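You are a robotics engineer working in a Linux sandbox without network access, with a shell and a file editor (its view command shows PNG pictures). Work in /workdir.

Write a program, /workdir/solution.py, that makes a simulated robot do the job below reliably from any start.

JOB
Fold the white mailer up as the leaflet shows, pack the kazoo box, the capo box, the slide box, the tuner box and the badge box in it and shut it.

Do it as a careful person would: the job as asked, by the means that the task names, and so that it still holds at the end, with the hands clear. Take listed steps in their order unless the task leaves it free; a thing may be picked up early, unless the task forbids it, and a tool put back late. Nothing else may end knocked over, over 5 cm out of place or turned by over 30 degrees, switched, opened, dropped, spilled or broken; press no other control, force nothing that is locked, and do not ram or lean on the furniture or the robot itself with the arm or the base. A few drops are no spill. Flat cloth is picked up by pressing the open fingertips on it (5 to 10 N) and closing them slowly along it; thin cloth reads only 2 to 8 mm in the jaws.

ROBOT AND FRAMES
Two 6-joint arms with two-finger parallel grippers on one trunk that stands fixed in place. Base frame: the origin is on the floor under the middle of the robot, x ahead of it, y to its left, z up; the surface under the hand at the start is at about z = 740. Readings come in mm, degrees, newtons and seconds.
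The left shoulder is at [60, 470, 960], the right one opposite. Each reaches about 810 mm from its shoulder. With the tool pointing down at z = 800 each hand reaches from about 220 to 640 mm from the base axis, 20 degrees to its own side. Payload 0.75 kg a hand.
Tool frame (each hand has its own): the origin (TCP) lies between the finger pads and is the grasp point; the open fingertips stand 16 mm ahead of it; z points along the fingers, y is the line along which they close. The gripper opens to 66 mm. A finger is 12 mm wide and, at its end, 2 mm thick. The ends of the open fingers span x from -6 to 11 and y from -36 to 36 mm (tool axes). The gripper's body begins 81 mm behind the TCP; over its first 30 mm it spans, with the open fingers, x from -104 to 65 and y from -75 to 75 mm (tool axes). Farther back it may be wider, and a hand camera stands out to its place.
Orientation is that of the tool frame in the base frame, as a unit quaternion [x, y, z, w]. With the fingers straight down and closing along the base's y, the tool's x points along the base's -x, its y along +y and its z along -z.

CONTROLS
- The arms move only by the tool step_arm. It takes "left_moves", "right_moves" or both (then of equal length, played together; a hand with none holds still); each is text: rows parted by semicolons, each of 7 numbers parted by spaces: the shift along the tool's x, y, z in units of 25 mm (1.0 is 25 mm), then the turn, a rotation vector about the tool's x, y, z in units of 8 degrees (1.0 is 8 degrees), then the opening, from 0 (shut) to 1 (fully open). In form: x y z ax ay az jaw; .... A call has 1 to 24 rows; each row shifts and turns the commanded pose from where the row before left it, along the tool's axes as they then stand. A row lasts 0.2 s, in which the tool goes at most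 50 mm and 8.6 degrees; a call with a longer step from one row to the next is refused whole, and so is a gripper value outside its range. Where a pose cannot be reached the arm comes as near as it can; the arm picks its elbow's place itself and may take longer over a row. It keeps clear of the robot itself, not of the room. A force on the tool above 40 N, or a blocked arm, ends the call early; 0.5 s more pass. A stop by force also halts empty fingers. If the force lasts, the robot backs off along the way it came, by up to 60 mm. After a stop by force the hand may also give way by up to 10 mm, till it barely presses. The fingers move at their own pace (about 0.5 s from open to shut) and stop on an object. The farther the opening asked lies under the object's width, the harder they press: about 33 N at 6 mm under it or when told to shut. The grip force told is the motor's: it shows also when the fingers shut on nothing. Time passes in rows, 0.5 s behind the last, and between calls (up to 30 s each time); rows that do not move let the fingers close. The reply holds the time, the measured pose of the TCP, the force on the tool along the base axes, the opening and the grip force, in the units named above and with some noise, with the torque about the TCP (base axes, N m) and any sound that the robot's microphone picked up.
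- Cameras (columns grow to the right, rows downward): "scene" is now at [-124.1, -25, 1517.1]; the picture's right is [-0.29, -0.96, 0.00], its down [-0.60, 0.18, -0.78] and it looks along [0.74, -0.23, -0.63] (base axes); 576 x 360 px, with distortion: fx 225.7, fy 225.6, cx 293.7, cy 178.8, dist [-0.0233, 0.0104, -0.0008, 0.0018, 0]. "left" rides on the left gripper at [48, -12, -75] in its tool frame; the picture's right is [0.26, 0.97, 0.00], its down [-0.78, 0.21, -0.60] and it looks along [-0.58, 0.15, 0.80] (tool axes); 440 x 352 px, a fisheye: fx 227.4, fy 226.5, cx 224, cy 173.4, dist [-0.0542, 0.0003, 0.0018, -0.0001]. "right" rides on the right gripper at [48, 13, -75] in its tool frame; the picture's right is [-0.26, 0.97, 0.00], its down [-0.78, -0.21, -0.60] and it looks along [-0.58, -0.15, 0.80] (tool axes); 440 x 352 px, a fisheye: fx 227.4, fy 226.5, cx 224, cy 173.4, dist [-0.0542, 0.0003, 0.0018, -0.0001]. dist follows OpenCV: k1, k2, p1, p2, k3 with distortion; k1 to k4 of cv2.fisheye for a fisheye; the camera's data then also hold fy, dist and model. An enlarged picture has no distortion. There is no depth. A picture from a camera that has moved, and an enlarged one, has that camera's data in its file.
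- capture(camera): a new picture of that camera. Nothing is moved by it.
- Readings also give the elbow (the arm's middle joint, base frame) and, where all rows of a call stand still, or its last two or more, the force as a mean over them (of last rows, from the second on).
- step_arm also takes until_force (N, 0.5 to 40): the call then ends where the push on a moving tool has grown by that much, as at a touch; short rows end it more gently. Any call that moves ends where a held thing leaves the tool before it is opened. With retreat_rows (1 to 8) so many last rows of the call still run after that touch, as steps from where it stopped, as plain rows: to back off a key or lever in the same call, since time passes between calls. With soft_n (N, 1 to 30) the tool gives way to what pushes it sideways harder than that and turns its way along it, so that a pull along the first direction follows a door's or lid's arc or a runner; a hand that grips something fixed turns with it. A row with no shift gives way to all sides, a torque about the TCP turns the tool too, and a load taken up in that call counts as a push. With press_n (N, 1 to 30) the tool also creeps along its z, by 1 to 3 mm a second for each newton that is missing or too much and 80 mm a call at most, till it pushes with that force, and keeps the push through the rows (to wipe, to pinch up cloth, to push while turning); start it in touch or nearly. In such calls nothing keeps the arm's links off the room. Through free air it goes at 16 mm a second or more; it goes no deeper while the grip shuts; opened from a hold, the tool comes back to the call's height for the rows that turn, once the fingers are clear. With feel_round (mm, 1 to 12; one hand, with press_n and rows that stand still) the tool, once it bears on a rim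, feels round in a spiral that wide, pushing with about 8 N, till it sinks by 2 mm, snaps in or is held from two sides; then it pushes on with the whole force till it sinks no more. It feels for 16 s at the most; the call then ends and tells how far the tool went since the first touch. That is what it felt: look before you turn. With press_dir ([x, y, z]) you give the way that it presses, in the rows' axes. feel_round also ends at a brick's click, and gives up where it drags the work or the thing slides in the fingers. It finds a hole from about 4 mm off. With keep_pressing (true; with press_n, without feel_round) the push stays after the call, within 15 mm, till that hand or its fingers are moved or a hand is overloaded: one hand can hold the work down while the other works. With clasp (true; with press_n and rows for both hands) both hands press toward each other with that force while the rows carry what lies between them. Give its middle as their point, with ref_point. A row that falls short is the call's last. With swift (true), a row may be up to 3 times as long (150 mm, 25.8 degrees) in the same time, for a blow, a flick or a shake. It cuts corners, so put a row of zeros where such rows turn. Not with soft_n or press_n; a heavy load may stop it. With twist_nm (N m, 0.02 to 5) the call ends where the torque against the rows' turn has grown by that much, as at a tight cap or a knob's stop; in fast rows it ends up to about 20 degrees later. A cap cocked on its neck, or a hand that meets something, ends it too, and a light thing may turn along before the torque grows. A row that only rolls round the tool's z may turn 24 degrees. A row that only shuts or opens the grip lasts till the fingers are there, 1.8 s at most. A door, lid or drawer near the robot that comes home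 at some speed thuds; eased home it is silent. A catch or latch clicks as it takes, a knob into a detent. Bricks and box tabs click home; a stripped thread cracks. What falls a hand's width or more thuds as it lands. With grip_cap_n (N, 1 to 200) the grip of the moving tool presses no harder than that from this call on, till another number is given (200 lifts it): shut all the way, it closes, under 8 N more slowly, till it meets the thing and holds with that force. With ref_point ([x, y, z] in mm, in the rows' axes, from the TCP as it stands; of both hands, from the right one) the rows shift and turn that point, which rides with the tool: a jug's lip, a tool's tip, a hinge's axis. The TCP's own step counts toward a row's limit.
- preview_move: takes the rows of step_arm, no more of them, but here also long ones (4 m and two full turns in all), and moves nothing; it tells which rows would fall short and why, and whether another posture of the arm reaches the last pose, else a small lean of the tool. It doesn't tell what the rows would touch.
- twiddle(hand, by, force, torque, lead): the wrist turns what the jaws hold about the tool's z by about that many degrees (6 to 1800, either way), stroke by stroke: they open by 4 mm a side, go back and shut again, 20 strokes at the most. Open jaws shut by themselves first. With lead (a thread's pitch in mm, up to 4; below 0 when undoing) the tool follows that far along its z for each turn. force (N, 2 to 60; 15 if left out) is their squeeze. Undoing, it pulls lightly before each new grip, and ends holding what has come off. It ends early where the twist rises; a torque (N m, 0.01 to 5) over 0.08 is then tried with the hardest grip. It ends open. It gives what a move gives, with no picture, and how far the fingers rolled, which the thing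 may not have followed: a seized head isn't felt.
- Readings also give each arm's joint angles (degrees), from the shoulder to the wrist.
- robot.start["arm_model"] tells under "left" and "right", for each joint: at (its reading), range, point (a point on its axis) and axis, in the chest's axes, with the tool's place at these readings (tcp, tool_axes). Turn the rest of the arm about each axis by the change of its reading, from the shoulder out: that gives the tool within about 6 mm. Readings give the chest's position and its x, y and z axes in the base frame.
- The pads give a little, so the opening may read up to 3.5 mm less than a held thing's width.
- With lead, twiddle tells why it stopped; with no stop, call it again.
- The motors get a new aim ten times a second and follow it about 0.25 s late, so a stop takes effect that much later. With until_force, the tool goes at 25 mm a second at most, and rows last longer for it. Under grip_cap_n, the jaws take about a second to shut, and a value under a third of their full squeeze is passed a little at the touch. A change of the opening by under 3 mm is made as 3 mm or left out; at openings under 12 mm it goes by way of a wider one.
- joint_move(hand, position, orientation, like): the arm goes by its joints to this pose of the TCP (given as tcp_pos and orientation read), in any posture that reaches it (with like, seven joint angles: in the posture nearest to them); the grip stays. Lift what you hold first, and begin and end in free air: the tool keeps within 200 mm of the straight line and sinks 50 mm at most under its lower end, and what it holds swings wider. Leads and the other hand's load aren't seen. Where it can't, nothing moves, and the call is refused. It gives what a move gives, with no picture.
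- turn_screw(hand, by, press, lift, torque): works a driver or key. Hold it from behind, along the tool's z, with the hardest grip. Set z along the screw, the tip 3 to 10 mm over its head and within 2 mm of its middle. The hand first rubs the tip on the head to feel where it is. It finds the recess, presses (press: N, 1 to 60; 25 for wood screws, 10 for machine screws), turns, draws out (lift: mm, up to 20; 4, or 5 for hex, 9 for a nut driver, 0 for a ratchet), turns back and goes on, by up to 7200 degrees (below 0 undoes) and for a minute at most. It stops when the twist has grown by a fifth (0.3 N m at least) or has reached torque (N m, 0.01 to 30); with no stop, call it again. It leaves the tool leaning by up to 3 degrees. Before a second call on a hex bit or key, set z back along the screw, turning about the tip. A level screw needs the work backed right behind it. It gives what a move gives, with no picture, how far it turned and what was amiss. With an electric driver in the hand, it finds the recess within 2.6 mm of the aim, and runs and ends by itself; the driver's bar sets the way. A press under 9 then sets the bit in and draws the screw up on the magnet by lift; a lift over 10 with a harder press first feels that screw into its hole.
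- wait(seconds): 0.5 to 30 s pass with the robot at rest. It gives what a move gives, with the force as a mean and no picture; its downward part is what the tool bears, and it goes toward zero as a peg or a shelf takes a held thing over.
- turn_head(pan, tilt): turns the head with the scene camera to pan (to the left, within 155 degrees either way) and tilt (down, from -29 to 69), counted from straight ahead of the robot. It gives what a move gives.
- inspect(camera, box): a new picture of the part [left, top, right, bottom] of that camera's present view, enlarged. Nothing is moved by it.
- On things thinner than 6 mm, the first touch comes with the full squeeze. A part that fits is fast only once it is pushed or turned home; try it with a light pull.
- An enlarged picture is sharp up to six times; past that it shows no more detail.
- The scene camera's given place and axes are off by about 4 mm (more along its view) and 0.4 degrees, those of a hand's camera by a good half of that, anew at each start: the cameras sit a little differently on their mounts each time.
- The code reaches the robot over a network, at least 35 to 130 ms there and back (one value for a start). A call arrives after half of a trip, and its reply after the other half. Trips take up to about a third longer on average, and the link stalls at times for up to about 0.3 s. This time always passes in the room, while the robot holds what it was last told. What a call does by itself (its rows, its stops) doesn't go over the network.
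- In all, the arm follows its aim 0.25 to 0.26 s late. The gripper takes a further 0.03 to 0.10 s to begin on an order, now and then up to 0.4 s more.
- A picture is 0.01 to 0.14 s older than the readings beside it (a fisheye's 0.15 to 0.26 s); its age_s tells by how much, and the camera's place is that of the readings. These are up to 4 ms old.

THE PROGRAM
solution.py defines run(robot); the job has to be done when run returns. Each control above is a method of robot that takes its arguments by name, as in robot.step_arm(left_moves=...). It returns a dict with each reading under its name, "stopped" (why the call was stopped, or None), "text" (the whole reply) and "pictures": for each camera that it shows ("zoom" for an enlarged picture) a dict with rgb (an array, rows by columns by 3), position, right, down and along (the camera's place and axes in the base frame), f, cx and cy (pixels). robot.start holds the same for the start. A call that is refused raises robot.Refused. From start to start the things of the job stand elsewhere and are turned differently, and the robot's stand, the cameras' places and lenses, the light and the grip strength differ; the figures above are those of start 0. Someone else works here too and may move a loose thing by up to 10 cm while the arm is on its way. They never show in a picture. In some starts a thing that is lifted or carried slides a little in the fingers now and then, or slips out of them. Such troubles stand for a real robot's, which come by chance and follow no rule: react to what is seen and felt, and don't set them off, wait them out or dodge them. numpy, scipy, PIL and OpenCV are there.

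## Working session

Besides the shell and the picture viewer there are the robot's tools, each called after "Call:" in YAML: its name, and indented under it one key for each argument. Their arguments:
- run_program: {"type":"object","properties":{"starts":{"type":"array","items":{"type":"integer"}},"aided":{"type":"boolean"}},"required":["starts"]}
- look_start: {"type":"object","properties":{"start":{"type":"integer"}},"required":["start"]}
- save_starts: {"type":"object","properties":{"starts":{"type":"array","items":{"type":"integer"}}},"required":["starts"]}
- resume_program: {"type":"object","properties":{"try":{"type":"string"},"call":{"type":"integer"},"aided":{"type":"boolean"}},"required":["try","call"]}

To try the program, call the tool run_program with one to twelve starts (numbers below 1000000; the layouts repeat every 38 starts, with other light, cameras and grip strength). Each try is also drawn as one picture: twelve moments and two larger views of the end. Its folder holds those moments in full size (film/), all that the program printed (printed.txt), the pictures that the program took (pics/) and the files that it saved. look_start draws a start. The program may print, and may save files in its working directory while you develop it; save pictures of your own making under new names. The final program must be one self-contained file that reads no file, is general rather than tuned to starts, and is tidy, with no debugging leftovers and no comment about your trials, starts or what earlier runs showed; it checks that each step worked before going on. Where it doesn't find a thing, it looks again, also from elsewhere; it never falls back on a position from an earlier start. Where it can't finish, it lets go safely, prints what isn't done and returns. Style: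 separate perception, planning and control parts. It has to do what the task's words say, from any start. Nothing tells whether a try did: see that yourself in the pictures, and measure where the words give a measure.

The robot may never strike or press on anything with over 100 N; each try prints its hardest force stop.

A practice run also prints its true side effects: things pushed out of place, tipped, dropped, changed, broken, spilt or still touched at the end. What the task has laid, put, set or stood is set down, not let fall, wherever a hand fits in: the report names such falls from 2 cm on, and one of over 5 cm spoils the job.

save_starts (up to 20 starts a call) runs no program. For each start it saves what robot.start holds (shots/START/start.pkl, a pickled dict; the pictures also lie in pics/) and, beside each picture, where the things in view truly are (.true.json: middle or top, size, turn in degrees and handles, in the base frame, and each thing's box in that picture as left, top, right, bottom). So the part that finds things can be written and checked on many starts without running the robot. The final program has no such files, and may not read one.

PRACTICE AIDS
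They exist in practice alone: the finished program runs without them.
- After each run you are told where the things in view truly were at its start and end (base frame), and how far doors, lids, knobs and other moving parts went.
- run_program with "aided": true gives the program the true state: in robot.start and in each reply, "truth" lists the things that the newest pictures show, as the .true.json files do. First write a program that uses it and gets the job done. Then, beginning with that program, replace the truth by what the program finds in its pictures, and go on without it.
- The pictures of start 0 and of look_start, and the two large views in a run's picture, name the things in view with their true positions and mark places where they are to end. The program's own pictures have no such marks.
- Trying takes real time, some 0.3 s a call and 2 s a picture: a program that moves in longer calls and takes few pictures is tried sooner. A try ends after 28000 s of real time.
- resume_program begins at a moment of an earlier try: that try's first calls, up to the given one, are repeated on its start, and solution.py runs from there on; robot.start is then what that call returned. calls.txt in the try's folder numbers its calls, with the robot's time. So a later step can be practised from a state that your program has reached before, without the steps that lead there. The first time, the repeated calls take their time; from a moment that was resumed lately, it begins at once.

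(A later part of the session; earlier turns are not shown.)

```bash
cd /workdir; ls src tools dev; wc -l src/*.py; cat src/g4_run.py
```

```text
dev:
__pycache__
arm0.py
base.py
fit0.py
model.py
ops.py
rig.py
solution_final_a.py
solution_final_b.py
src_before_tidy

src:
a_geometry.py
b_arms.py
c_mailer.py
d1_pictures.py
d2_tracking.py
d3_boxes.py
e1_room.py
e2_strokes.py
e3_stations.py
e4_packing.py
f_control.py
g1_job.py
g2_folding.py
g3_packing.py
g4_run.py
z_dev.py
zz_exp.py

tools:
S.py
build.py
cal1.py
cal2.py
cal3.py
ck.py
col.py
data.py
dd.sh
dry.py
dry2.py
ed.py
fake.py
fin.py
flat.py
fr2.py
fr3.py
fr4.py
fr5.py
gap.py
geo.py
last.py
last2.py
lib0.py
mksv.py
mont.py
o1.txt
o2.txt
plot.py
rect.py
res.npy
rub.py
sh.py
stat.py
stiff.py
summ.py
sv.pkl
t1.py
t10.py
t11.py
t12.py
t13.py
t14.py
t15.py
t16.py
t17.py
t18.py
t19.py
t2.py
t20.py
t21.py
t22.py
t23.py
t24.py
t25.py
t3.py
t4.py
t5.py
t6.py
t7.py
t8.py
t9.py
tb.py
top.py
tr.pkl
tr.py
tray.py
tv.py
w101.py
wt.py
   146 src/a_geometry.py
   147 src/b_arms.py
   174 src/c_mailer.py
   319 src/d1_pictures.py
   294 src/d2_tracking.py
   121 src/d3_boxes.py
   128 src/e1_room.py
   471 src/e2_strokes.py
   215 src/e3_stations.py
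   155 src/e4_packing.py
   190 src/f_control.py
   187 src/g1_job.py
   357 src/g2_folding.py
   171 src/g3_packing.py
    98 src/g4_run.py
   178 src/z_dev.py
   160 src/zz_exp.py
  3511 total
# ======================================================================================================
# The job: what comes next, and what to do when it goes wrong
# ======================================================================================================

class Job(Packer):
    """Works through the agenda, always going by what the pictures show to be done."""
    MOST_SETBACKS, MOST_ROUNDS = 13, 180

    def __init__(self, robot):
        super().__init__(robot)
        self.planner, self.setbacks, self.moves = None, 0, 0

    def is_done(self, step):
        angles, rolled = self.mailer.angles, self.mailer.angles['front wall'] > 80
        if step in ('front wall', 'latch'):
            return self.rig.clicks >= TABS or rolled and (step == 'front wall' or self.latch_presses >= 3)
        if step == 'packing':
            return len(self.packed) == len(ITEMS)
        if step == 'lid':
            return self.mailer.is_shut()
        if step == 'back wall':
            return angles[step] >= BACK_WALL_CREASED or angles['lid'] > LID_CREASED
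        if step in LID_PARTS and angles['back wall'] > 10 or step not in LID_PARTS and rolled:
            return True
        return angles[step] >= (CREASES[step].enough if step in CREASES else EAR_FOLDED) - 9 * (step in self.finished)

    def open_steps(self):
        steps = [step for step in AGENDA if not self.is_done(step)]
        self.finished = set(AGENDA) - set(steps)
        return steps

    def left_undone(self):
        loose = ' and the '.join(item.name for item in ITEMS if item.name not in self.packed)
        return [f'packing the {loose}' if step == 'packing' else step for step in AGENDA if step not in self.finished]

    def take_step(self, steps):
        """Does the next step, or brings the mailer to a place where it can be done."""
        choices = [step for step in steps if STAGE.get(step, step) == STAGE.get(steps[0], steps[0])]
        self.room = self.planner.room(steps[0])
        step, move = self.planner.choose(choices, self.mailer, self.moves)
        self.moves = self.moves + 1 if move else 0
        if move:
            return self.move_mailer(move)
        attempt = step, self.mailer.place
        try:
            self.do(step)
        except Setback:
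            self.planner.failures.append(attempt)
            raise
        self.setbacks = 0

    def do(self, step):
        if step in CREASES:
            self.fold(step)
        elif step.endswith('ear'):
            self.fold_ear(step)
        else:
            {'front wall': self.roll_front_wall, 'latch': self.latch, 'back wall': self.raise_back_wall,
             'packing': self.pack_next, 'lid': self.close_lid}[step]()

    def recover(self):
        """Lets go and looks at everything anew."""
        self.let_go()
        self.expect(slack=15, vague=True)
        self.look_well()

    def carry_out(self):
        self.draw_back()
        troubled = False
        for _ in range(self.MOST_ROUNDS):
            try:
                if not self.planner:
                    self.prepare()
                    self.planner = StationPlanner(self.kinematics(), self.survey)
                elif troubled:
                    self.recover()
                steps, troubled = self.open_steps(), False
                if not steps:
                    return
                self.take_step(steps)
            except Setback as setback:
                print(f'Setback: {setback}.')
                self.setbacks, troubled = self.setbacks + 1, True
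                if self.setbacks > self.MOST_SETBACKS:
                    raise GiveUp('one attempt after the other has failed') from setback
        raise GiveUp('too many attempts')


def run(robot):
    job = Job(robot)
    try:
        job.carry_out()
        print('The mailer is folded, packed and shut.')
        if job.rig.clicks < TABS:
            print('The tabs of the front wall were pressed, but not heard to click home.')
    except (GiveUp, *NOTHING_TO_FIT) as reason:
        print(f'Stopping: {reason}. Not done: {", ".join(job.left_undone())}.')
    job.let_go()
```

```bash
cd /workdir; cat src/e3_stations.py; cat src/g2_folding.py
```

```text
# ======================================================================================================
# Planning: where the mailer has to lie for each step
# ======================================================================================================

@dataclass
class Crease:
    """How a panel is folded by straddling its hinge."""
    panel: str
    length: float
    enough: float           # rest angle to reach
    overbend: float         # angle to which it is pushed for that
    squeeze: float          # N on the edge while lifting

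    def gain(self, angle):
        """By how much a stroke raises the rest angle."""
        return np.interp(angle, [0, 20, 45, self.enough + 5], [13, 16, 20, 2])


CREASES = {crease.panel: crease for crease in (
    [Crease(f'{side} wall', SIDE_LENGTH, 83, 172, 12.5) for side in SIDES]
    + [Crease(f'{side} wing', WING_LENGTH, 86, 172, 7.5) for side in SIDES]
    + [Crease('flap', FLAP_LENGTH, 66, 140, 11)])}
EAR_FOLDED, EAR_SQUARE, BACK_WALL_CREASED, LID_STUCK = 60, 86, 18, 70
SLIDES = (0, 45, 90)
FOOTING = np.array([(-85, -75, 0), (85, -75, 0), (-60, 110, 0), (60, 110, 0.0)])


def roll_strokes(angles, slide):
    roll = FrontRoll(angles['front wall'], angles['wall top'] + angles['inner wall'], slide)
    angle = 89 if angles['front wall'] > 30 else min(angles['near wall'] - 2, 86)
    grip = WallGrip('near', 55, angle, [np.eye(4), roll.moved(1, 0), roll.moved(0, 1)], 92)
    grip.variants = [(1, 25)]
    return [grip, roll, TuckIn(roll)]


@dataclass
class Task:
    """What a step asks of the mailer's place."""
    ways: list              # alternatives, each a list of strokes
    footing: np.ndarray = field(default_factory=lambda: FOOTING)    # points that need the table under them

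    def way_merits(self, arms, room, places):
        poses = lying(places)
        return np.array([np.min([stroke.merits(arms, room, poses).max(1) for stroke in way], 0) - 0.5 * i
                         for i, way in enumerate(self.ways)])

    def leeway(self, arms, room, places, angles):
        """The leeway of hands and card at each place."""
        footing = room.inset(apply(lying(places), self.footing)).min(1) / 2
        leeway = np.minimum(card_leeway(room, places, angles), footing)
        hopeful = leeway > -5
        leeway[~hopeful] = -50
        if hopeful.any():
            leeway[hopeful] = np.minimum(leeway[hopeful], self.way_merits(arms, room, places[hopeful]).max(0))
        return leeway


def apart(places, place):
    """Millimetres between places of the mailer, a degree counting for three."""
    return norm((places - place) * [1, 1, 3])


def card_leeway(room, places, angles):
    rims = shell(angles, rims_only=True)
    return in_batches(lambda some: room.clearance(apply(lying(some), rims)).min(1), places) / 2


def folding_task(name, angles):
    crease, now = CREASES[name], angles[name]
    stages = [now] + [angle for angle in (30, 55, 74) if now + 5 < angle < crease.enough + 4]
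    fingers = grid([-crease.length - 8 if now < Straddle.FLAT else 0, 40], (-10, 10), [0])
    footing = np.vstack([FOOTING, apply(hinge_frame(name), fingers)])
    return Task([[Straddle(crease, angle) for angle in stages]], footing)


def task_for(step, angles):
    if step in CREASES:
        return folding_task(step, angles)
    if step.endswith('ear'):
        return Task([[EarRoll(*step.split()[:2], angles)]])
    if step == 'front wall':
        return Task([roll_strokes(angles, slide) for slide in SLIDES])
    if step == 'latch':
        return Task([[TopPress()]])
    if step == 'back wall':
        return Task([[Clamp(), LidLift(angles)] + [EarFlatten(side, 70) for side in SIDES]])
    if step == 'packing':
        return Task([[Packing()]])
    return Task([[FlapTuck()] + [LidPush()] * int(angles['lid'] < LID_STUCK)])


LATCHED = {'front wall': 90, 'wall top': 80, 'inner wall': 100, 'near wall': 89, 'far wall': 89,
           'near front ear': 90, 'far front ear': 90}
# The steps in their order, with the angles at which each leaves the card.
AGENDA = {
    'near wall': {'near wall': 86}, 'far wall': {'far wall': 86},
    'far front ear': {'far front ear': 75}, 'far back ear': {'far back ear': 75},
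    'near front ear': {'near front ear': 75}, 'near back ear': {'near back ear': 75},
    'front wall': {**LATCHED, 'wall top': 72, 'inner wall': 108},
    'latch': LATCHED,
    'far wing': {'far wing': 90}, 'near wing': {'near wing': 90}, 'flap': {'flap': 70},
    'back wall': {'back wall': 30, 'flap': 66, 'near back ear': 90, 'far back ear': 90},
    'packing': {},
    'lid': {'back wall': 89, 'lid': 92, 'flap': 88}}
LID_PARTS = ('far wing', 'near wing', 'flap')
# Steps of one stage may be taken in any order.
STAGE = {step: stage for step in AGENDA for stage in ('near wall', 'far wall', 'ear', 'wing') if step.endswith(stage)}
STAGE['far wall'] = 'near wall'


@dataclass
class Move:
    worth: float
    leeway: float
    place: np.ndarray
    stroke: Stroke


class StationPlanner:
    """Chooses places for the mailer that suit a step, and as many of the following steps as may be."""
    PLACES = grid(span(290, 560, 15), span(-510, -90, 15), span(154, 214, 6))
    ENOUGH, GOOD = 1.0, 6.0
    WELL_IN_VIEW, MOST_MOVES = -380, 3

    def __init__(self, arms, survey):
        self.arms, self.tables, self.failures = arms, {}, []
        self.full_room, self.cleared_room = Room(survey), Room(survey, BOARD_HEIGHT)

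    def room(self, step):
        return self.cleared_room if step in ('packing', 'lid') else self.full_room

    def leeway(self, step, places, angles):
        """The leeway for a step at each place; less of it near places where that step has failed."""
        leeway = task_for(step, angles).leeway(self.arms, self.room(step), places, angles)
        failed = sum(apart(places, place) < 25 for name, place in self.failures if name == step)
        return np.where(failed, np.minimum(leeway, np.maximum(np.minimum(leeway, 4) - 2 * failed, -4)), leeway)

    def suits(self, step, mailer):
        return self.leeway(step, mailer.place[None], mailer.angles)[0]

    def outlook(self, step, angles):
        """For every place, how many of the following steps could be done there too."""
        angles, count, still = dict(angles), 0, 1.0
        for name in list(AGENDA)[list(AGENDA).index(step):]:
            if name != step:
                if name not in self.tables:
                    self.tables[name] = self.leeway(name, self.PLACES, angles)
                still = np.minimum(still, np.clip(self.tables[name] / self.GOOD, 0, 1))
                count = count + still
            angles.update(AGENDA[name])
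        return count

    @staticmethod
    def routes(room, mailer, goal, stopovers):
        """The freest ways to the goal, straight or by one of the stopovers, each with what it lacks of room."""
        detours = apart(stopovers, mailer.place) + apart(stopovers, goal)
        middles = np.vstack([(mailer.place + goal) / 2, stopovers[np.argsort(detours)[:360:3]]])
        there, onward = np.linspace(mailer.place, middles, 6, axis=1), np.linspace(middles, goal, 6, axis=1)
        ways = np.concatenate([there, onward[:, 1:]], 1)
        leeway = card_leeway(room, ways.reshape(-1, 3), mailer.angles).reshape(len(ways), -1)
        lack = np.minimum(leeway.min(1) - min(leeway[0, 0] - 1.5, leeway[0, -1] - 1, 1), 0)
        return [(ways[i], lack[i]) for i in np.argsort(-lack, kind='stable')[:12]]

    def mover(self, room, mailer, route):
        """A bound stroke that takes the mailer along a route, and its leeway."""
        moves = inverse(mailer.pose) @ lying(route)
        strokes = [WallGrip(side, y, min(mailer.angles[f'{side} wall'] + 10, 89), moves)
                   for y in (15, -15, 45, -45) for side in SIDES if mailer.angles[f'{side} wall'] > 55]
        card = cKDTree(shell(mailer.angles))
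        strokes = [stroke for stroke in strokes if stroke.keeps_off(card)] or [Drag(moves)]
        merits = [stroke.merits(self.arms, room, mailer.pose[None]).max() - 0.3 * i for i, stroke in enumerate(strokes)]
        return strokes[np.argmax(merits)].bind(self.arms, room, mailer.pose), max(merits)

    def choose(self, steps, mailer, moved):
        """One of the steps, and the move that has to come before it, if any; moved counts the moves just made."""
        leeways = {step: self.suits(step, mailer) for step in steps}
        for step in sorted(steps, key=lambda step: mailer.angles.get(step, 0) < 5):
            if leeways[step] >= self.ENOUGH:
                return step, None
        moves = {step: move for step in steps for move in [self.next_move(step, mailer)] if move}
        step = max(steps, key=leeways.get)
        futile = [move.leeway < leeways[step] + 2 or apart(move.place, mailer.place) < 9 for move in moves.values()]
        if leeways[step] > -8 and (all(futile) or moved >= self.MOST_MOVES):
            return step, None
        if not moves:
            raise Setback(f'there is no room to work on the {step}')
        return max(moves.items(), key=lambda pair: pair[1].worth)

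    def next_move(self, step, mailer):
        """The best place for a step that the mailer can be taken to, or None."""
        if mailer.angles['lid'] >= LID_STUCK:
            return None
        room = self.room(step)
        can_turn = max(mailer.angles[f'{side} wall'] for side in SIDES) > 55
        places = self.PLACES if can_turn else np.unique(self.PLACES * [1, 1, 0] + Z * mailer.place[2], axis=0)
        leeway = self.leeway(step, places, mailer.angles)
        worth = 2 * np.minimum(leeway, self.GOOD) + 0.3 * leeway - 0.008 * norm((places - mailer.place) * [1, 1, 2])
        outlook = self.outlook(step, mailer.angles) if can_turn else 0
        worth += 0.03 * np.minimum(places[:, 1] - self.WELL_IN_VIEW, 0) + outlook
        stopovers = places[card_leeway(room, places, mailer.angles) > 2]
        makeshift, least = None, -6
        for i in np.argsort(-worth)[:15]:
            nearby = places[i] + (grid(span(-9, 9, 3), span(-9, 9, 4.5), span(-4, 4, 2) if can_turn else [0])
                                  if -8 < leeway[i] < self.GOOD else np.zeros((1, 3)))
            finer = self.leeway(step, nearby, mailer.angles)
            if finer.max() <= least:
                continue
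            for route, lack in self.routes(room, mailer, nearby[finer.argmax()], stopovers):
                stroke, merit = self.mover(room, mailer, route)
                tightest = min(merit, lack, finer.max())
                if tightest > least:
                    makeshift, least = Move(worth[i] + 2 * tightest, finer.max(), route[-1], stroke), tightest
                if tightest == 0:
                    return makeshift
        return makeshift
# ======================================================================================================
# The job: folding and closing the mailer
# ======================================================================================================

class Folding(Workshop):
    """The steps that work on the card. Each ends with a look, and raises Setback if it achieved nothing."""

    def __init__(self, robot):
        super().__init__(robot)
        self.finished, self.latch_presses, self.lid_presses = set(), 0, 0

    def bound(self, stroke):
        return stroke.bind(self.kinematics(), self.room, self.mailer.pose)

    def confirm(self, name, at_least):
        if self.mailer.angles[name] < at_least:
            raise Setback(f'the {name} stands at {self.mailer.angles[name]:.0f} degrees only')

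    # ---- moving the whole mailer

    def move_mailer(self, move):
        self.park(LEFT)
        (self.drag if isinstance(move.stroke, Drag) else self.carry)(move.stroke)
        self.expect(place=move.place, slack=25)
        self.look_well()

    def drag(self, stroke):
        rig, first, last = self.rig, stroke.stations[0], stroke.stations[-1]
        self.reach(RIGHT, stroke.at(first, 80), 0)
        rig.line(RIGHT, stroke.at(first, 10))
        rig.settle(RIGHT)
        rig.line(RIGHT, stroke.at(first, 1), step=4)
        rig.bear(RIGHT, 9)
        rig.grip(RIGHT, 0, rows=2)
        rig.line(RIGHT, *[stroke.at(moved, 1) for moved in stroke.stations], step=6)
        rig.bear(RIGHT, 0)
        rig.line(RIGHT, stroke.at(last, 80))

    def take_wall(self, stroke, opening):
        self.reach(RIGHT, shift(z=65) @ stroke.at(), opening)
        self.rig.line(RIGHT, shift(z=30) @ stroke.at())
        self.rig.settle(RIGHT)
        self.rig.line(RIGHT, stroke.at(), step=8)
        self.rig.grip(RIGHT, 0, FULL_SQUEEZE, rows=6)

    def carry(self, stroke):
        rig = self.rig
        self.take_wall(stroke, 44)
        rig.line(RIGHT, *[stroke.at(moved=moved) for moved in stroke.stations], angle=3)
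        rig.settle(RIGHT)
        rig.grip(RIGHT, 36)
        rig.line(RIGHT, shift(z=65) @ stroke.at(moved=stroke.stations[-1]))

    # ---- side walls, wings and tuck flap

    def fold(self, name):
        """One stroke of the straddling fingers, which leaves the panel some degrees higher."""
        rig, crease, angle = self.rig, CREASES[name], self.mailer.angles[name]
        self.park(LEFT)
        stroke = self.bound(Straddle(crease, angle))
        press = self.land(stroke, 28 if stroke.flat else 23 if stroke.lifting else 19)
        path = stroke.clear_path()
        if stroke.lifting:
            rig.bear(RIGHT, press, stroke.pad(FULL_OPENING - 5), (7 if stroke.flat else 5) * stroke.inward())
            rig.grip(RIGHT, 45, crease.squeeze, rows=3 if crease.squeeze > 8 else 7)
        with contextlib.suppress(Setback):
            rig.follow(RIGHT, [stroke.at(*step) for step in path], path[:, 1] - (12 if stroke.lifting else 1),
                       grip_cap_n=crease.squeeze if stroke.lifting else 30)
        for push in (0.5 * press, 2, 0):
            with contextlib.suppress(Setback):
                rig.bear(RIGHT, push, stroke.pad(FULL_OPENING))
                back = stroke.way_back(path, rig.goal(RIGHT), rig.opening(RIGHT))
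                rig.follow(RIGHT, [stroke.at(*step) for step in back], back[:, 1])
                break
        rig.bear(RIGHT, 0)
        rig.line(RIGHT, stroke.at(5, z=6, back=2), stroke.at(5, z=100, back=4), opening=FULL_OPENING)
        self.expect({name: self.mailer.angles[name] + crease.gain(angle)})
        self.look_well()
        if name.startswith('far') and norm((rig.goal(RIGHT) - stroke.at())[:3, 3]) < 130:
            self.look_from_hand(name, angle)
        self.confirm(name, min(angle + 2, crease.enough))

    def land(self, stroke, force):
        """Sets the fingers down astride the panel and pins the card with the inner one. Returns the push for that."""
        rig = self.rig
        lean, back = stroke.LANDING_LEAN if stroke.flat else 0, 0 if stroke.lifting else 10
        self.reach(RIGHT, stroke.at(lean, z=95, back=back), FULL_OPENING)
        rig.line(RIGHT, stroke.at(lean, z=stroke.edge(stroke.angle)[1] + (18 if stroke.flat else 12), back=back))
        rig.settle(RIGHT)
        if not stroke.lifting:
            rig.line(RIGHT, stroke.at(z=9, back=back), stroke.at(z=9), step=5)
        rig.line(RIGHT, shift(z=2.5) @ (stroke.on_outer_finger(lean) if stroke.flat else stroke.at()), step=4)
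        rise, push = rig.touch_down(RIGHT, force, stroke.pad(FULL_OPENING))
        if abs(rise) > 8:
            raise Setback('the fingers did not come down where the table should be')
        stroke.base = shift(z=2.5 + rise) @ stroke.base
        if stroke.flat:
            stroke.start_at(self.level(stroke))
        return push

    def level(self, stroke):
        """Rocks the hand on its outer finger till the inner one bears and the outer one begins to rise."""
        pads, heights = stroke.pad(FULL_OPENING) * [[1, 1, 1], [1, -1, 1]], []
        for lean in span(stroke.LANDING_LEAN, 3, 0.5):
            self.rig.follow(RIGHT, [stroke.on_outer_finger(lean)])
            inner, outer = apply(self.rig.pose(RIGHT), pads)[:, 2]
            if len(heights) > 1 and outer > np.median(heights[-3:]) + 0.25 and inner - outer < CARD + 1.5:
                break
            heights.append(outer)
        return lean

    # ---- ears

    def fold_ear(self, name):
        rig = self.rig
        self.park(LEFT)
        stroke = self.bound(EarRoll(*name.split()[:2], self.mailer.angles))
        rest = rest_angle(stroke.OVERBEND)
        self.reach(RIGHT, stroke.at(stroke.angle, -55), 30)
        rig.line(RIGHT, stroke.at(stroke.angle, -14))
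        rig.settle(RIGHT)
        rig.line(RIGHT, stroke.at(stroke.angle), step=8)
        rig.grip(RIGHT, 0, 15, rows=5)
        swing = np.r_[span(stroke.angle, stroke.OVERBEND, 4), span(stroke.OVERBEND, rest, 6)]
        rig.follow(RIGHT, [stroke.at(angle) for angle in swing])
        rig.grip(RIGHT, 24)
        rig.line(RIGHT, stroke.at(rest, -55), step=10)
        self.expect({name: rest - 6})
        self.look_well()
        self.confirm(name, EAR_FOLDED)

    # ---- the double front wall

    def roll_front_wall(self):
        rig = self.rig
        task = task_for('front wall', self.mailer.angles)
        way = task.ways[task.way_merits(self.kinematics(), self.room, self.mailer.place[None]).argmax()]
        grip, roll, tuck = (self.bound(stroke) for stroke in way)
        self.travel(LEFT, roll.at(*roll.approach[0]), 0)
        self.take_wall(grip, 53)
        shares = np.linspace(0, 1, int(roll.tipping / 1.5) + 1)
        rig.follow(RIGHT, [grip.at(moved=roll.moved(share, 0)) for share in shares])
        rig.line(LEFT, *[roll.at(*step) for step in roll.approach[1:]])
        rig.settle(LEFT)
        for steps in (roll.approach[-1:] + roll.onset, roll.onset[-1:] + roll.lift):
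            steps = roll.fine_steps(steps)
            rig.follow_both({LEFT: [roll.at(*step) for step in steps],
                             RIGHT: [grip.at(moved=roll.moved(*step[2:])) for step in steps]})
            rig.bear(RIGHT, 8)
        slid = roll.moved(0, 1)
        self.expect({'front wall': 80}, place_of(grip.base @ slid), 10)
        self.look()
        if self.mailer.angles['front wall'] < 30:
            raise Setback('the fingers did not get under the front wall')
        rig.line(RIGHT, grip.at(92, moved=slid @ shift(x=-4)), step=1.5, angle=1.5)
        with contextlib.suppress(Setback):
            for (inward, down), steps in roll.turn_in:
                rig.bear(LEFT, down, sideways=inward * roll.inward())
                rig.line(LEFT, *[roll.at(*step) for step in steps], step=3)
        rig.bear(LEFT, 11)
        rig.grip(LEFT, 0, rows=1)
        rig.bear(RIGHT, 0)
        rig.grip(RIGHT, 46)
        rig.line(RIGHT, grip.at(92, -70, slid))
        self.expect({**AGENDA['front wall'], 'wall top': 72, 'inner wall': 20}, slack=10)
        self.look()
        self.tuck_in(tuck, [roll.at(*step) for step in roll.LEAVE])

    def tuck_in(self, stroke, way_out):
        """Takes the inner wall over from the left hand, which then leaves, and draws it against the front wall."""
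        rig = self.rig
        stroke.rebase(self.mailer.pose)
        self.travel(RIGHT, stroke.at(*stroke.HOVER[0]), stroke.HOVER[0][3])
        self.expect(slack=12)
        self.look()
        self.confirm('front wall', 64)
        stroke.rebase(self.mailer.pose)
        rig.line(RIGHT, *[stroke.at(*step) for step in stroke.HOVER[1:]], step=10)
        rig.settle(RIGHT)
        rig.bear(RIGHT, 5)
        rig.follow(RIGHT, *stroke.path(stroke.LAND), grip_cap_n=FULL_SQUEEZE)
        rig.bear(LEFT, 0)
        rig.line(LEFT, *way_out, step=10)
        rig.follow(RIGHT, *stroke.path(stroke.DRAW))
        rig.grip(RIGHT, 0, rows=4)
        rig.bear(RIGHT, 0)
        if not 4 < rig.opening(RIGHT) < 30:
            raise Setback('the inner wall has slipped away')
        for _ in range(4):
            if rig.clicks < TABS:
                self.enter_tabs(stroke)
        rig.line(RIGHT, stroke.astride(12, 14), opening=30)
        rig.line(RIGHT, stroke.astride(20, 14), opening=FULL_OPENING)
        rig.grip(RIGHT, FULL_OPENING, rows=2)
        rig.line(RIGHT, stroke.astride(20, 100))
        self.park(LEFT)
        self.expect(AGENDA['latch' if rig.clicks >= TABS else 'front wall'], slack=10)
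        self.look_well()
        self.confirm('front wall', 80)

    def enter_tabs(self, stroke):
        """Leans the hand on the lightly held double wall, which rubs the inner wall's tabs down into their slots."""
        rig = self.rig
        rig.line(RIGHT, stroke.astride(12, 14), opening=30)
        rig.line(RIGHT, stroke.astride(10, 11), step=2)
        rig.settle(RIGHT)
        rig.grip(RIGHT, 0, FULL_SQUEEZE, rows=6)
        rig.follow(RIGHT, [stroke.wedged(lean) for lean in (0, 0, 0, *span(0, 20, 2))], grip_cap_n=8)

    def latch(self):
        rig, stroke = self.rig, self.bound(TopPress())
        self.park(LEFT)
        self.reach(RIGHT, stroke.at(120), 0)
        rig.line(RIGHT, stroke.at(68))
        rig.settle(RIGHT)
        rig.line(RIGHT, stroke.at(58), step=3)
        rig.touch_down(RIGHT, 30, TIP)
        rig.grip(RIGHT, 0, rows=2)
        rig.bear(RIGHT, 0)
        rig.line(RIGHT, stroke.at(120))
        self.latch_presses += 1
        self.expect(slack=4)
        self.look_well()
        self.confirm('front wall', 80)

    # ---- back wall and lid

    def raise_back_wall(self):
        """With the tray held down, sets the back ears square and creases the back wall against them."""
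        rig = self.rig
        clamp = self.bound(Clamp())
        self.park(RIGHT)
        self.reach(LEFT, clamp.at(-70, 30), 34)
        rig.line(LEFT, clamp.at(-12, 10))
        rig.settle(LEFT)
        rig.line(LEFT, clamp.at(20), step=6)
        rig.grip(LEFT, 0, FULL_SQUEEZE, rows=5)
        rig.bear(LEFT, 12)
        rig.grip(LEFT, 0, rows=2)
        self.expect(slack=5)
        self.look()
        for side in SIDES:
            if self.mailer.angles[f'{side} back ear'] < EAR_SQUARE:
                self.flatten_ear(side)
        self.lift_lid()
        rig.bear(LEFT, 0)
        rig.grip(LEFT, 22)
        rig.line(LEFT, clamp.at(-25, 35), clamp.at(-40, 120))
        self.park(LEFT, RIGHT)
        self.expect(slack=5)
        self.look_well()
        self.confirm('back wall', BACK_WALL_CREASED)

    def flatten_ear(self, side):
        rig = self.rig
        stroke = self.bound(EarFlatten(side, self.mailer.angles[f'{side} back ear']))
        self.travel(RIGHT, stroke.at(stroke.angle - 16, 70), 0)
        rig.line(RIGHT, stroke.at(stroke.angle - 16), step=10)
        rig.settle(RIGHT)
        sweep = np.r_[span(stroke.angle - 10, stroke.OVERBEND, 8), span(stroke.OVERBEND, 85, 12)]
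        rig.follow(RIGHT, [stroke.at(angle) for angle in sweep] + [stroke.at(85, up) for up in (10, 25, 45, 70)])
        self.expect({stroke.name: 90})

    def lift_lid(self):
        rig = self.rig
        stroke = self.bound(LidLift(self.mailer.angles))
        self.travel(RIGHT, stroke.at(stroke.start, -55), 34)
        rig.line(RIGHT, stroke.at(stroke.start, -12), step=10)
        rig.settle(RIGHT)
        rig.line(RIGHT, stroke.at(stroke.start), step=8)
        rig.grip(RIGHT, 0, 15, rows=5)
        for first, last in ((stroke.start, 45), (45, 80), (80, stroke.TOP)):
            rig.follow(RIGHT, [stroke.at(angle) for angle in span(first, last, 2.5)])
            rig.settle(RIGHT, 1)
        rig.follow(RIGHT, [stroke.at(angle) for angle in span(stroke.TOP, stroke.RELEASE, 3)])
        rig.grip(RIGHT, 27)
        rig.line(RIGHT, stroke.at(stroke.RELEASE, -50), step=10)
        self.expect({'back wall': 30, 'lid': 0, 'flap': stroke.flap - 4})

    def close_lid(self):
        """Takes up the closing at the stage that the lid is found in."""
        push, tuck, angles = self.bound(LidPush()), self.bound(FlapTuck()), self.mailer.angles
        if angles['lid'] < LID_STUCK:
            self.swing_lid(push, tuck)
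            self.tuck_flap(push, tuck)
        else:
            self.park(RIGHT)
            self.reach(LEFT, tuck.point(-150, 110), 0)
            if not self.mailer.flap_is_in():
                return self.reopen_lid(tuck)
        self.press_lid(tuck)

    def swing_lid(self, push, tuck):
        """Brings the lid most of the way over, and ends with the tray between the two hands."""
        rig = self.rig
        approach, sweep = push.plan(self.mailer.angles['back wall'], self.mailer.angles['lid'])
        self.travel(LEFT, tuck.point(-150, 110), 0)
        self.reach(RIGHT, approach[0], 0)
        rig.line(LEFT, tuck.point(-108, 30), step=10)
        rig.settle(LEFT)
        rig.line(LEFT, tuck.point(-94, 30), step=4)
        rig.line(RIGHT, *approach[1:])
        rig.settle(RIGHT)
        self.expect({'back wall': 52, 'lid': 45}, slack=6)
        for part in sweep:
            rig.line(RIGHT, *part, step=8, angle=4)
            rig.settle(RIGHT, 1)
        openings = span(0, FULL_OPENING, 8)
        rig.follow(RIGHT, [push.at(*push.LOWER[-1], opening=opening) for opening in openings], openings)
        rig.line(RIGHT, *[shift(*back * push.base[:3, 1]) @ push.astride(60) for back in (5, -5)], step=4, angle=3)
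        push.felt_at(rig.pose(RIGHT))
        tuck.felt_at(rig.pose(LEFT))
        rig.line(RIGHT, push.astride(60))
        self.expect({'back wall': 90, 'lid': 60}, slack=6)
        self.look()
        if self.mailer.lid_gap() > 39:
            raise Setback('the lid has not come over')

    def tuck_flap(self, push, tuck):
        rig, (lid, flap, distance) = self.rig, tuck.STEER[0]
        first = min(self.mailer.angles['flap'], 75) - 10
        rig.line(LEFT, tuck.point(-150, 50), tuck.at(lid, first, 70, 30), tuck.at(lid, first, distance, 12), step=10)
        rig.settle(LEFT)
        rig.line(LEFT, *[tuck.at(lid, angle, distance) for angle in span(first, flap, 15)], step=3)
        rig.settle(LEFT, 1)
        self.expect({'back wall': 52, 'lid': 45}, slack=8)
        for step in tuck.STEER[1:]:
            rig.lines({RIGHT: push.astride(step[0] + 4), LEFT: tuck.at(*step)}, 2.5)
        rig.line(LEFT, tuck.point(-115, 85), tuck.point(-105, 112), step=10)

    def press_lid(self, tuck):
        """Presses the lid level, and again when the back wall is free: as that springs back, the lid rises."""
        rig, height = self.rig, LID_TOP - 0.5 - 3 * min(self.lid_presses, 3)
        self.lid_presses += 1
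        rig.line(LEFT, tuck.point(-58, 108), step=10)
        rig.settle(LEFT, 1)
        for _ in range(2):
            rig.line(LEFT, tuck.point(-58, height), step=3)
            rig.grip(LEFT, 0, rows=2)
            rig.line(LEFT, tuck.point(-58, 80))
            if rig.goal(RIGHT)[2, 3] < TABLE + 120:
                rig.line(RIGHT, shift(z=70) @ rig.goal(RIGHT) @ shift(z=-12))
        rig.line(LEFT, tuck.point(-70, 130))
        self.park(LEFT, RIGHT)
        self.expect(AGENDA['lid'], slack=8)
        self.look_well()
        if not self.mailer.is_shut():
            raise Setback('the lid is not shut')

    def reopen_lid(self, tuck):
        """Lifts the lid by a tuck flap that has stayed outside."""
        rig = self.rig
        rig.line(LEFT, tuck.point(-175, 45), tuck.point(-135, 24), tuck.point(-100, 24), step=8)
        rig.line(LEFT, tuck.point(-98, 90), tuck.point(-70, 150), tuck.point(-50, 175), tuck.point(-150, 175), step=6)
        self.park(LEFT)
        self.expect({'back wall': 52, 'lid': 48}, slack=15)
        self.look_well()
```

```bash
cd /workdir; sed -n 1,175p src/e2_strokes.py; sed -n 1,30p src/a_geometry.py; cat tools/build.py
```

```text
# ======================================================================================================
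# Planning: the strokes of the hands, in the mailer's frame
# ======================================================================================================

AMPLE = 12.0        # leeway beyond which a place or variant is no better
LID_CREASED = 20


def leaning(angle, toward):
    """A finger direction that is turned from straight down toward a level direction."""
    return toward * sind(angle) - Z * cosd(angle)


class Stroke:
    """One hand's way of doing one thing to the mailer. It has variants, of which the first are preferred."""
    hand, variants = RIGHT, [1, -1]
    base, variant, arm = np.eye(4), None, None

    def keys(self):
        """Poses that outline the stroke."""
        raise NotImplementedError

    def merits(self, arms, room, poses):
        """The leeway of each variant for each pose of the mailer."""
        self.base, paths = np.eye(4), []
        for self.variant in self.variants:
            paths.append(self.keys())
        paths = np.array(paths)
        grazing = apply(paths, HAND_CORNERS)[..., 2].min((1, 2)) < 2
        leeway = in_batches(lambda some: ease(arms[self.hand], room, some[:, None, None] @ paths), poses, 200)
        return np.minimum(leeway, AMPLE) - 100 * grazing - 0.4 * np.arange(len(paths)) / 2

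    def bind(self, arms, room, pose):
        """Picks the best variant, and from now on gives poses in the base frame."""
        merits = self.merits(arms, room, pose[None])[0]
        self.base, self.variant, self.arm = pose, self.variants[merits.argmax()], arms[self.hand]
        return self


class Straddle(Stroke):
    """One finger pins the card inside a hinge while the other takes the panel by its edge and folds it.

    A low panel is lifted by leaning the hand with the edge stuck to the outer finger; a steep one is pushed over.
    The path is a list of (lean, opening). In a section across the hinge, u runs inward from it.
    """
    variants = [(sign, roll) for roll in (0, 8, -8, 16, -16, 24, -24) for sign in (1, -1)]
    FLAT, STEEP, LANDING_LEAN = 7, 43, -6.5

    def __init__(self, crease, angle):
        self.hinge, self.length, self.angle = hinge_frame(crease.panel), crease.length, angle
        self.flat, self.lifting = angle < self.FLAT, angle < self.STEEP
        if self.flat:
            self.variants = self.variants[:6]
        self.pin = min(64 + self.edge(angle)[0], self.length + 9)
        if self.lifting:
            self.pin = min(self.pin - 2.5, 14)
            self.path = self.lifting_path(33 if self.flat else 52)
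        else:
            self.path = self.pushing_path(crease.overbend)

    def edge(self, angle, face=-1):
        """The section point of the panel's free edge, on its outer (-1) or inner (1) face."""
        return np.array([-self.length * cosd(angle) + face * CARD / 2 * sind(angle),
                         CARD / 2 + self.length * sind(angle) + face * CARD / 2 * cosd(angle)])

    def lifting_path(self, last_lean):
        lean = np.arange(0, last_lean + 0.1, 1.5)
        height = max(self.length * sind(self.angle) - CARD, 0)
        u, z = self.pin + height * sind(lean), CARD / 2 + height * cosd(lean)
        along = z * sind(lean) - u * cosd(lean)
        opening = np.sqrt(np.maximum(along ** 2 - u ** 2 - z ** 2 + self.length ** 2, 0)) - along - 0.087 * height
        return list(zip(lean, np.minimum(opening, FULL_OPENING)))

    def pushing_path(self, last_angle):
        path, pin, radius = [], np.array([self.pin, CARD]), min(0.62 * self.length, 0.75 * self.pin)

        def from_finger(point, lean):
            return (point - pin) @ [-cosd(lean), sind(lean)], (point - pin) @ [sind(lean), cosd(lean)]

        def gap(angle, lean):
            across, up = from_finger(self.edge(angle, 1), lean)
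            return across + 0.087 * up

        for angle in np.arange(self.angle, last_angle + 0.1, 3.0):
            outward = -np.array([sind(angle), cosd(angle)])
            touch = np.array([-radius * cosd(angle), CARD / 2 + radius * sind(angle)]) + CARD / 2 * outward - pin
            lean = np.clip(min((angle - max(self.angle, 60)) * 0.8, atand(touch[1], -touch[0])), 0, 46)
            while angle > 120 and gap(angle, lean) < 2 and lean < 46:
                lean += 0.5
            if angle > 120 and gap(angle, lean) < 0:
                break
            across, up = from_finger(self.edge(angle), lean)
            opening = across - 0.087 * max(up, 0) if angle - lean < 95 else (
                (CARD / 2 - outward @ [self.pin, CARD / 2]) / (outward @ [-cosd(lean), sind(lean)]))
            path.append((lean, min(opening, FULL_OPENING)))
        return path

    def pad(self, opening):
        """The part of the inner finger that bears on the card."""
        sign, roll = self.variant
        return fingertip(sign, opening) - 6 * np.sign(roll) * X

    def at(self, lean=0.0, opening=FULL_OPENING, z=1.0, back=0.0):
        sign, roll = self.variant
        R = pointing(np.zeros(3), leaning(lean, -X), sign * X)[:3, :3] @ spin(1, roll)
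        return self.base @ self.hinge @ frame(R, np.array([self.pin - back, 0, z]) - R @ self.pad(opening))

    def inward(self):
        return (self.base @ self.hinge)[:3, 0]

    def on_outer_finger(self, lean):
        return self.at(lean, z=max(-2 - FULL_OPENING * sind(lean), 1))

    def start_at(self, lean):
        """Makes the path begin at the lean at which both fingers were felt to bear."""
        self.path = [(a + lean + 1.5, opening) for a, opening in self.path]

    def clear_path(self):
        """The path, as far as the arm can follow it and the gripper's body stays off the table."""
        poses = np.array([self.at(*step) for step in self.path])
        clear = apply(poses, HAND_CORNERS)[..., 2].min(1) > TABLE + 5
        clear &= joint_leeway(joint_path(self.arm, poses)) > -1
        clear[:4] = True
        path = np.array(self.path)[np.logical_and.accumulate(clear)]
        return path if self.lifting else self.gradual([(0, FULL_OPENING), *path])

    def way_back(self, path, pose, opening):
        """From where the hand has got to on the path, to the open hand nearly upright."""
        lean = atand(-self.inward() @ pose[:3, 2], -pose[2, 2])
        if self.lifting:
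            steps = [(lean, d) for d in np.arange(min(opening, 65), FULL_OPENING, 3)]
            steps += [(a, FULL_OPENING) for a in np.arange(lean, 5, -5)]
        else:
            steps = [(lean, opening)] + [(a, d) for a, d in path[::-2] if d > opening]
        return self.gradual([(min(a, 45 + d / 8), d) for a, d in steps + [(steps[-1][0], FULL_OPENING)]])

    @staticmethod
    def gradual(steps):
        """More steps where the jaws would move faster than the arm can make up for."""
        pieces = [np.linspace(a, b, int(abs(a[1] - b[1]) / 3.5) + 2)[1:] for a, b in zip(steps, steps[1:])]
        return np.vstack([steps[0], *pieces])

    def merits(self, arms, room, poses):
        """Close to the shoulder the joints' friction takes up much of the push that a flat panel needs."""
        reach = norm((poses @ self.hinge)[:, :2, 3] - SHOULDER[RIGHT][:2])[:, None]
        return np.minimum(super().merits(arms, room, poses), (reach - 240) / 10 if self.flat else AMPLE)

    def keys(self):
        steps = [step for step in self.path if step[0] < 47]
        first = self.LANDING_LEAN if self.flat else 0
        some = [steps[i] for i in (len(steps) // 3, 2 * len(steps) // 3, -1)]
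        return [self.at(first, z=85), self.at(first, z=4)] + [self.at(*step) for step in some]


class EarRoll(Stroke):
    """Pinches an ear from above and swings it far in, past where it is to rest."""
    OVERBEND, RADIUS, DEPTH, WALL = 158, 42, 13, 83

    def __init__(self, side, end, angles):
        self.name, self.wall = f'{side} {end} ear', f'{side} wall'
        self.side, self.end = SIDES[side], -1 if end == 'front' else 1
        self.angle = angles[self.name]
        held = np.array([self.side * (156.8 - self.DEPTH / 2), self.end * (EAR_Y + self.RADIUS), CARD / 2])
        assumed = {**angles, self.wall: self.WALL}
        drawn = apply(folded(self.name, angles), held) - apply(folded(self.name, assumed), held)
        self.drawn = shift(*drawn[:2])

    def at(self, angle, depth=DEPTH):
        point = np.array([self.side * (156.8 - depth), self.end * (EAR_Y + self.RADIUS), CARD / 2])
        return (self.base @ self.drawn @ folded(self.name, {self.wall: self.WALL, self.name: angle})
                @ pointing(point, -self.side * X, self.variant * Z))

    def keys(self):
        return [self.at(self.angle, -50)] + [self.at(a) for a in np.linspace(self.angle, self.OVERBEND, 5)]

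"""Fold a roll-end mailer from its flat blank, pack five small boxes in it and shut it.

The file has five parts: models (geometry, arms, mailer), perception, planning, control and the job.
Units are millimetres, degrees and newtons. A pose is a 4 x 4 matrix; most functions also take stacks.
"""
import contextlib
import itertools
import re
from dataclasses import dataclass, field

import cv2
import numpy as np
from scipy import ndimage
from scipy.spatial import cKDTree
from scipy.spatial.transform import Rotation

TABLE = 740.0
LEFT, RIGHT = 'left', 'right'
X, Y, Z = np.eye(3)


class Setback(Exception):
    """A step went wrong in a way that a fresh look and another attempt may mend."""


class GiveUp(Exception):
    """The job cannot be carried on."""


NOTHING_TO_FIT = ValueError, IndexError, cv2.error      # what the fits raise on pictures that show nothing known
"""python3 tools/build.py [dev header lines...]: joins src/*.py into solution.py"""
import sys,glob,os
def source(dev=False):
    fs=[f for f in sorted(glob.glob('/workdir/src/*.py')) if dev or not os.path.basename(f).startswith('z')]
    return '\n\n\n'.join(open(f).read().strip('\n') for f in fs)+'\n'
if __name__=='__main__':
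    dev=len(sys.argv)>1
    open('/workdir/solution.py','w').write(source(dev)+''.join('\n'+a for a in sys.argv[1:])+('\n' if dev else ''))
```

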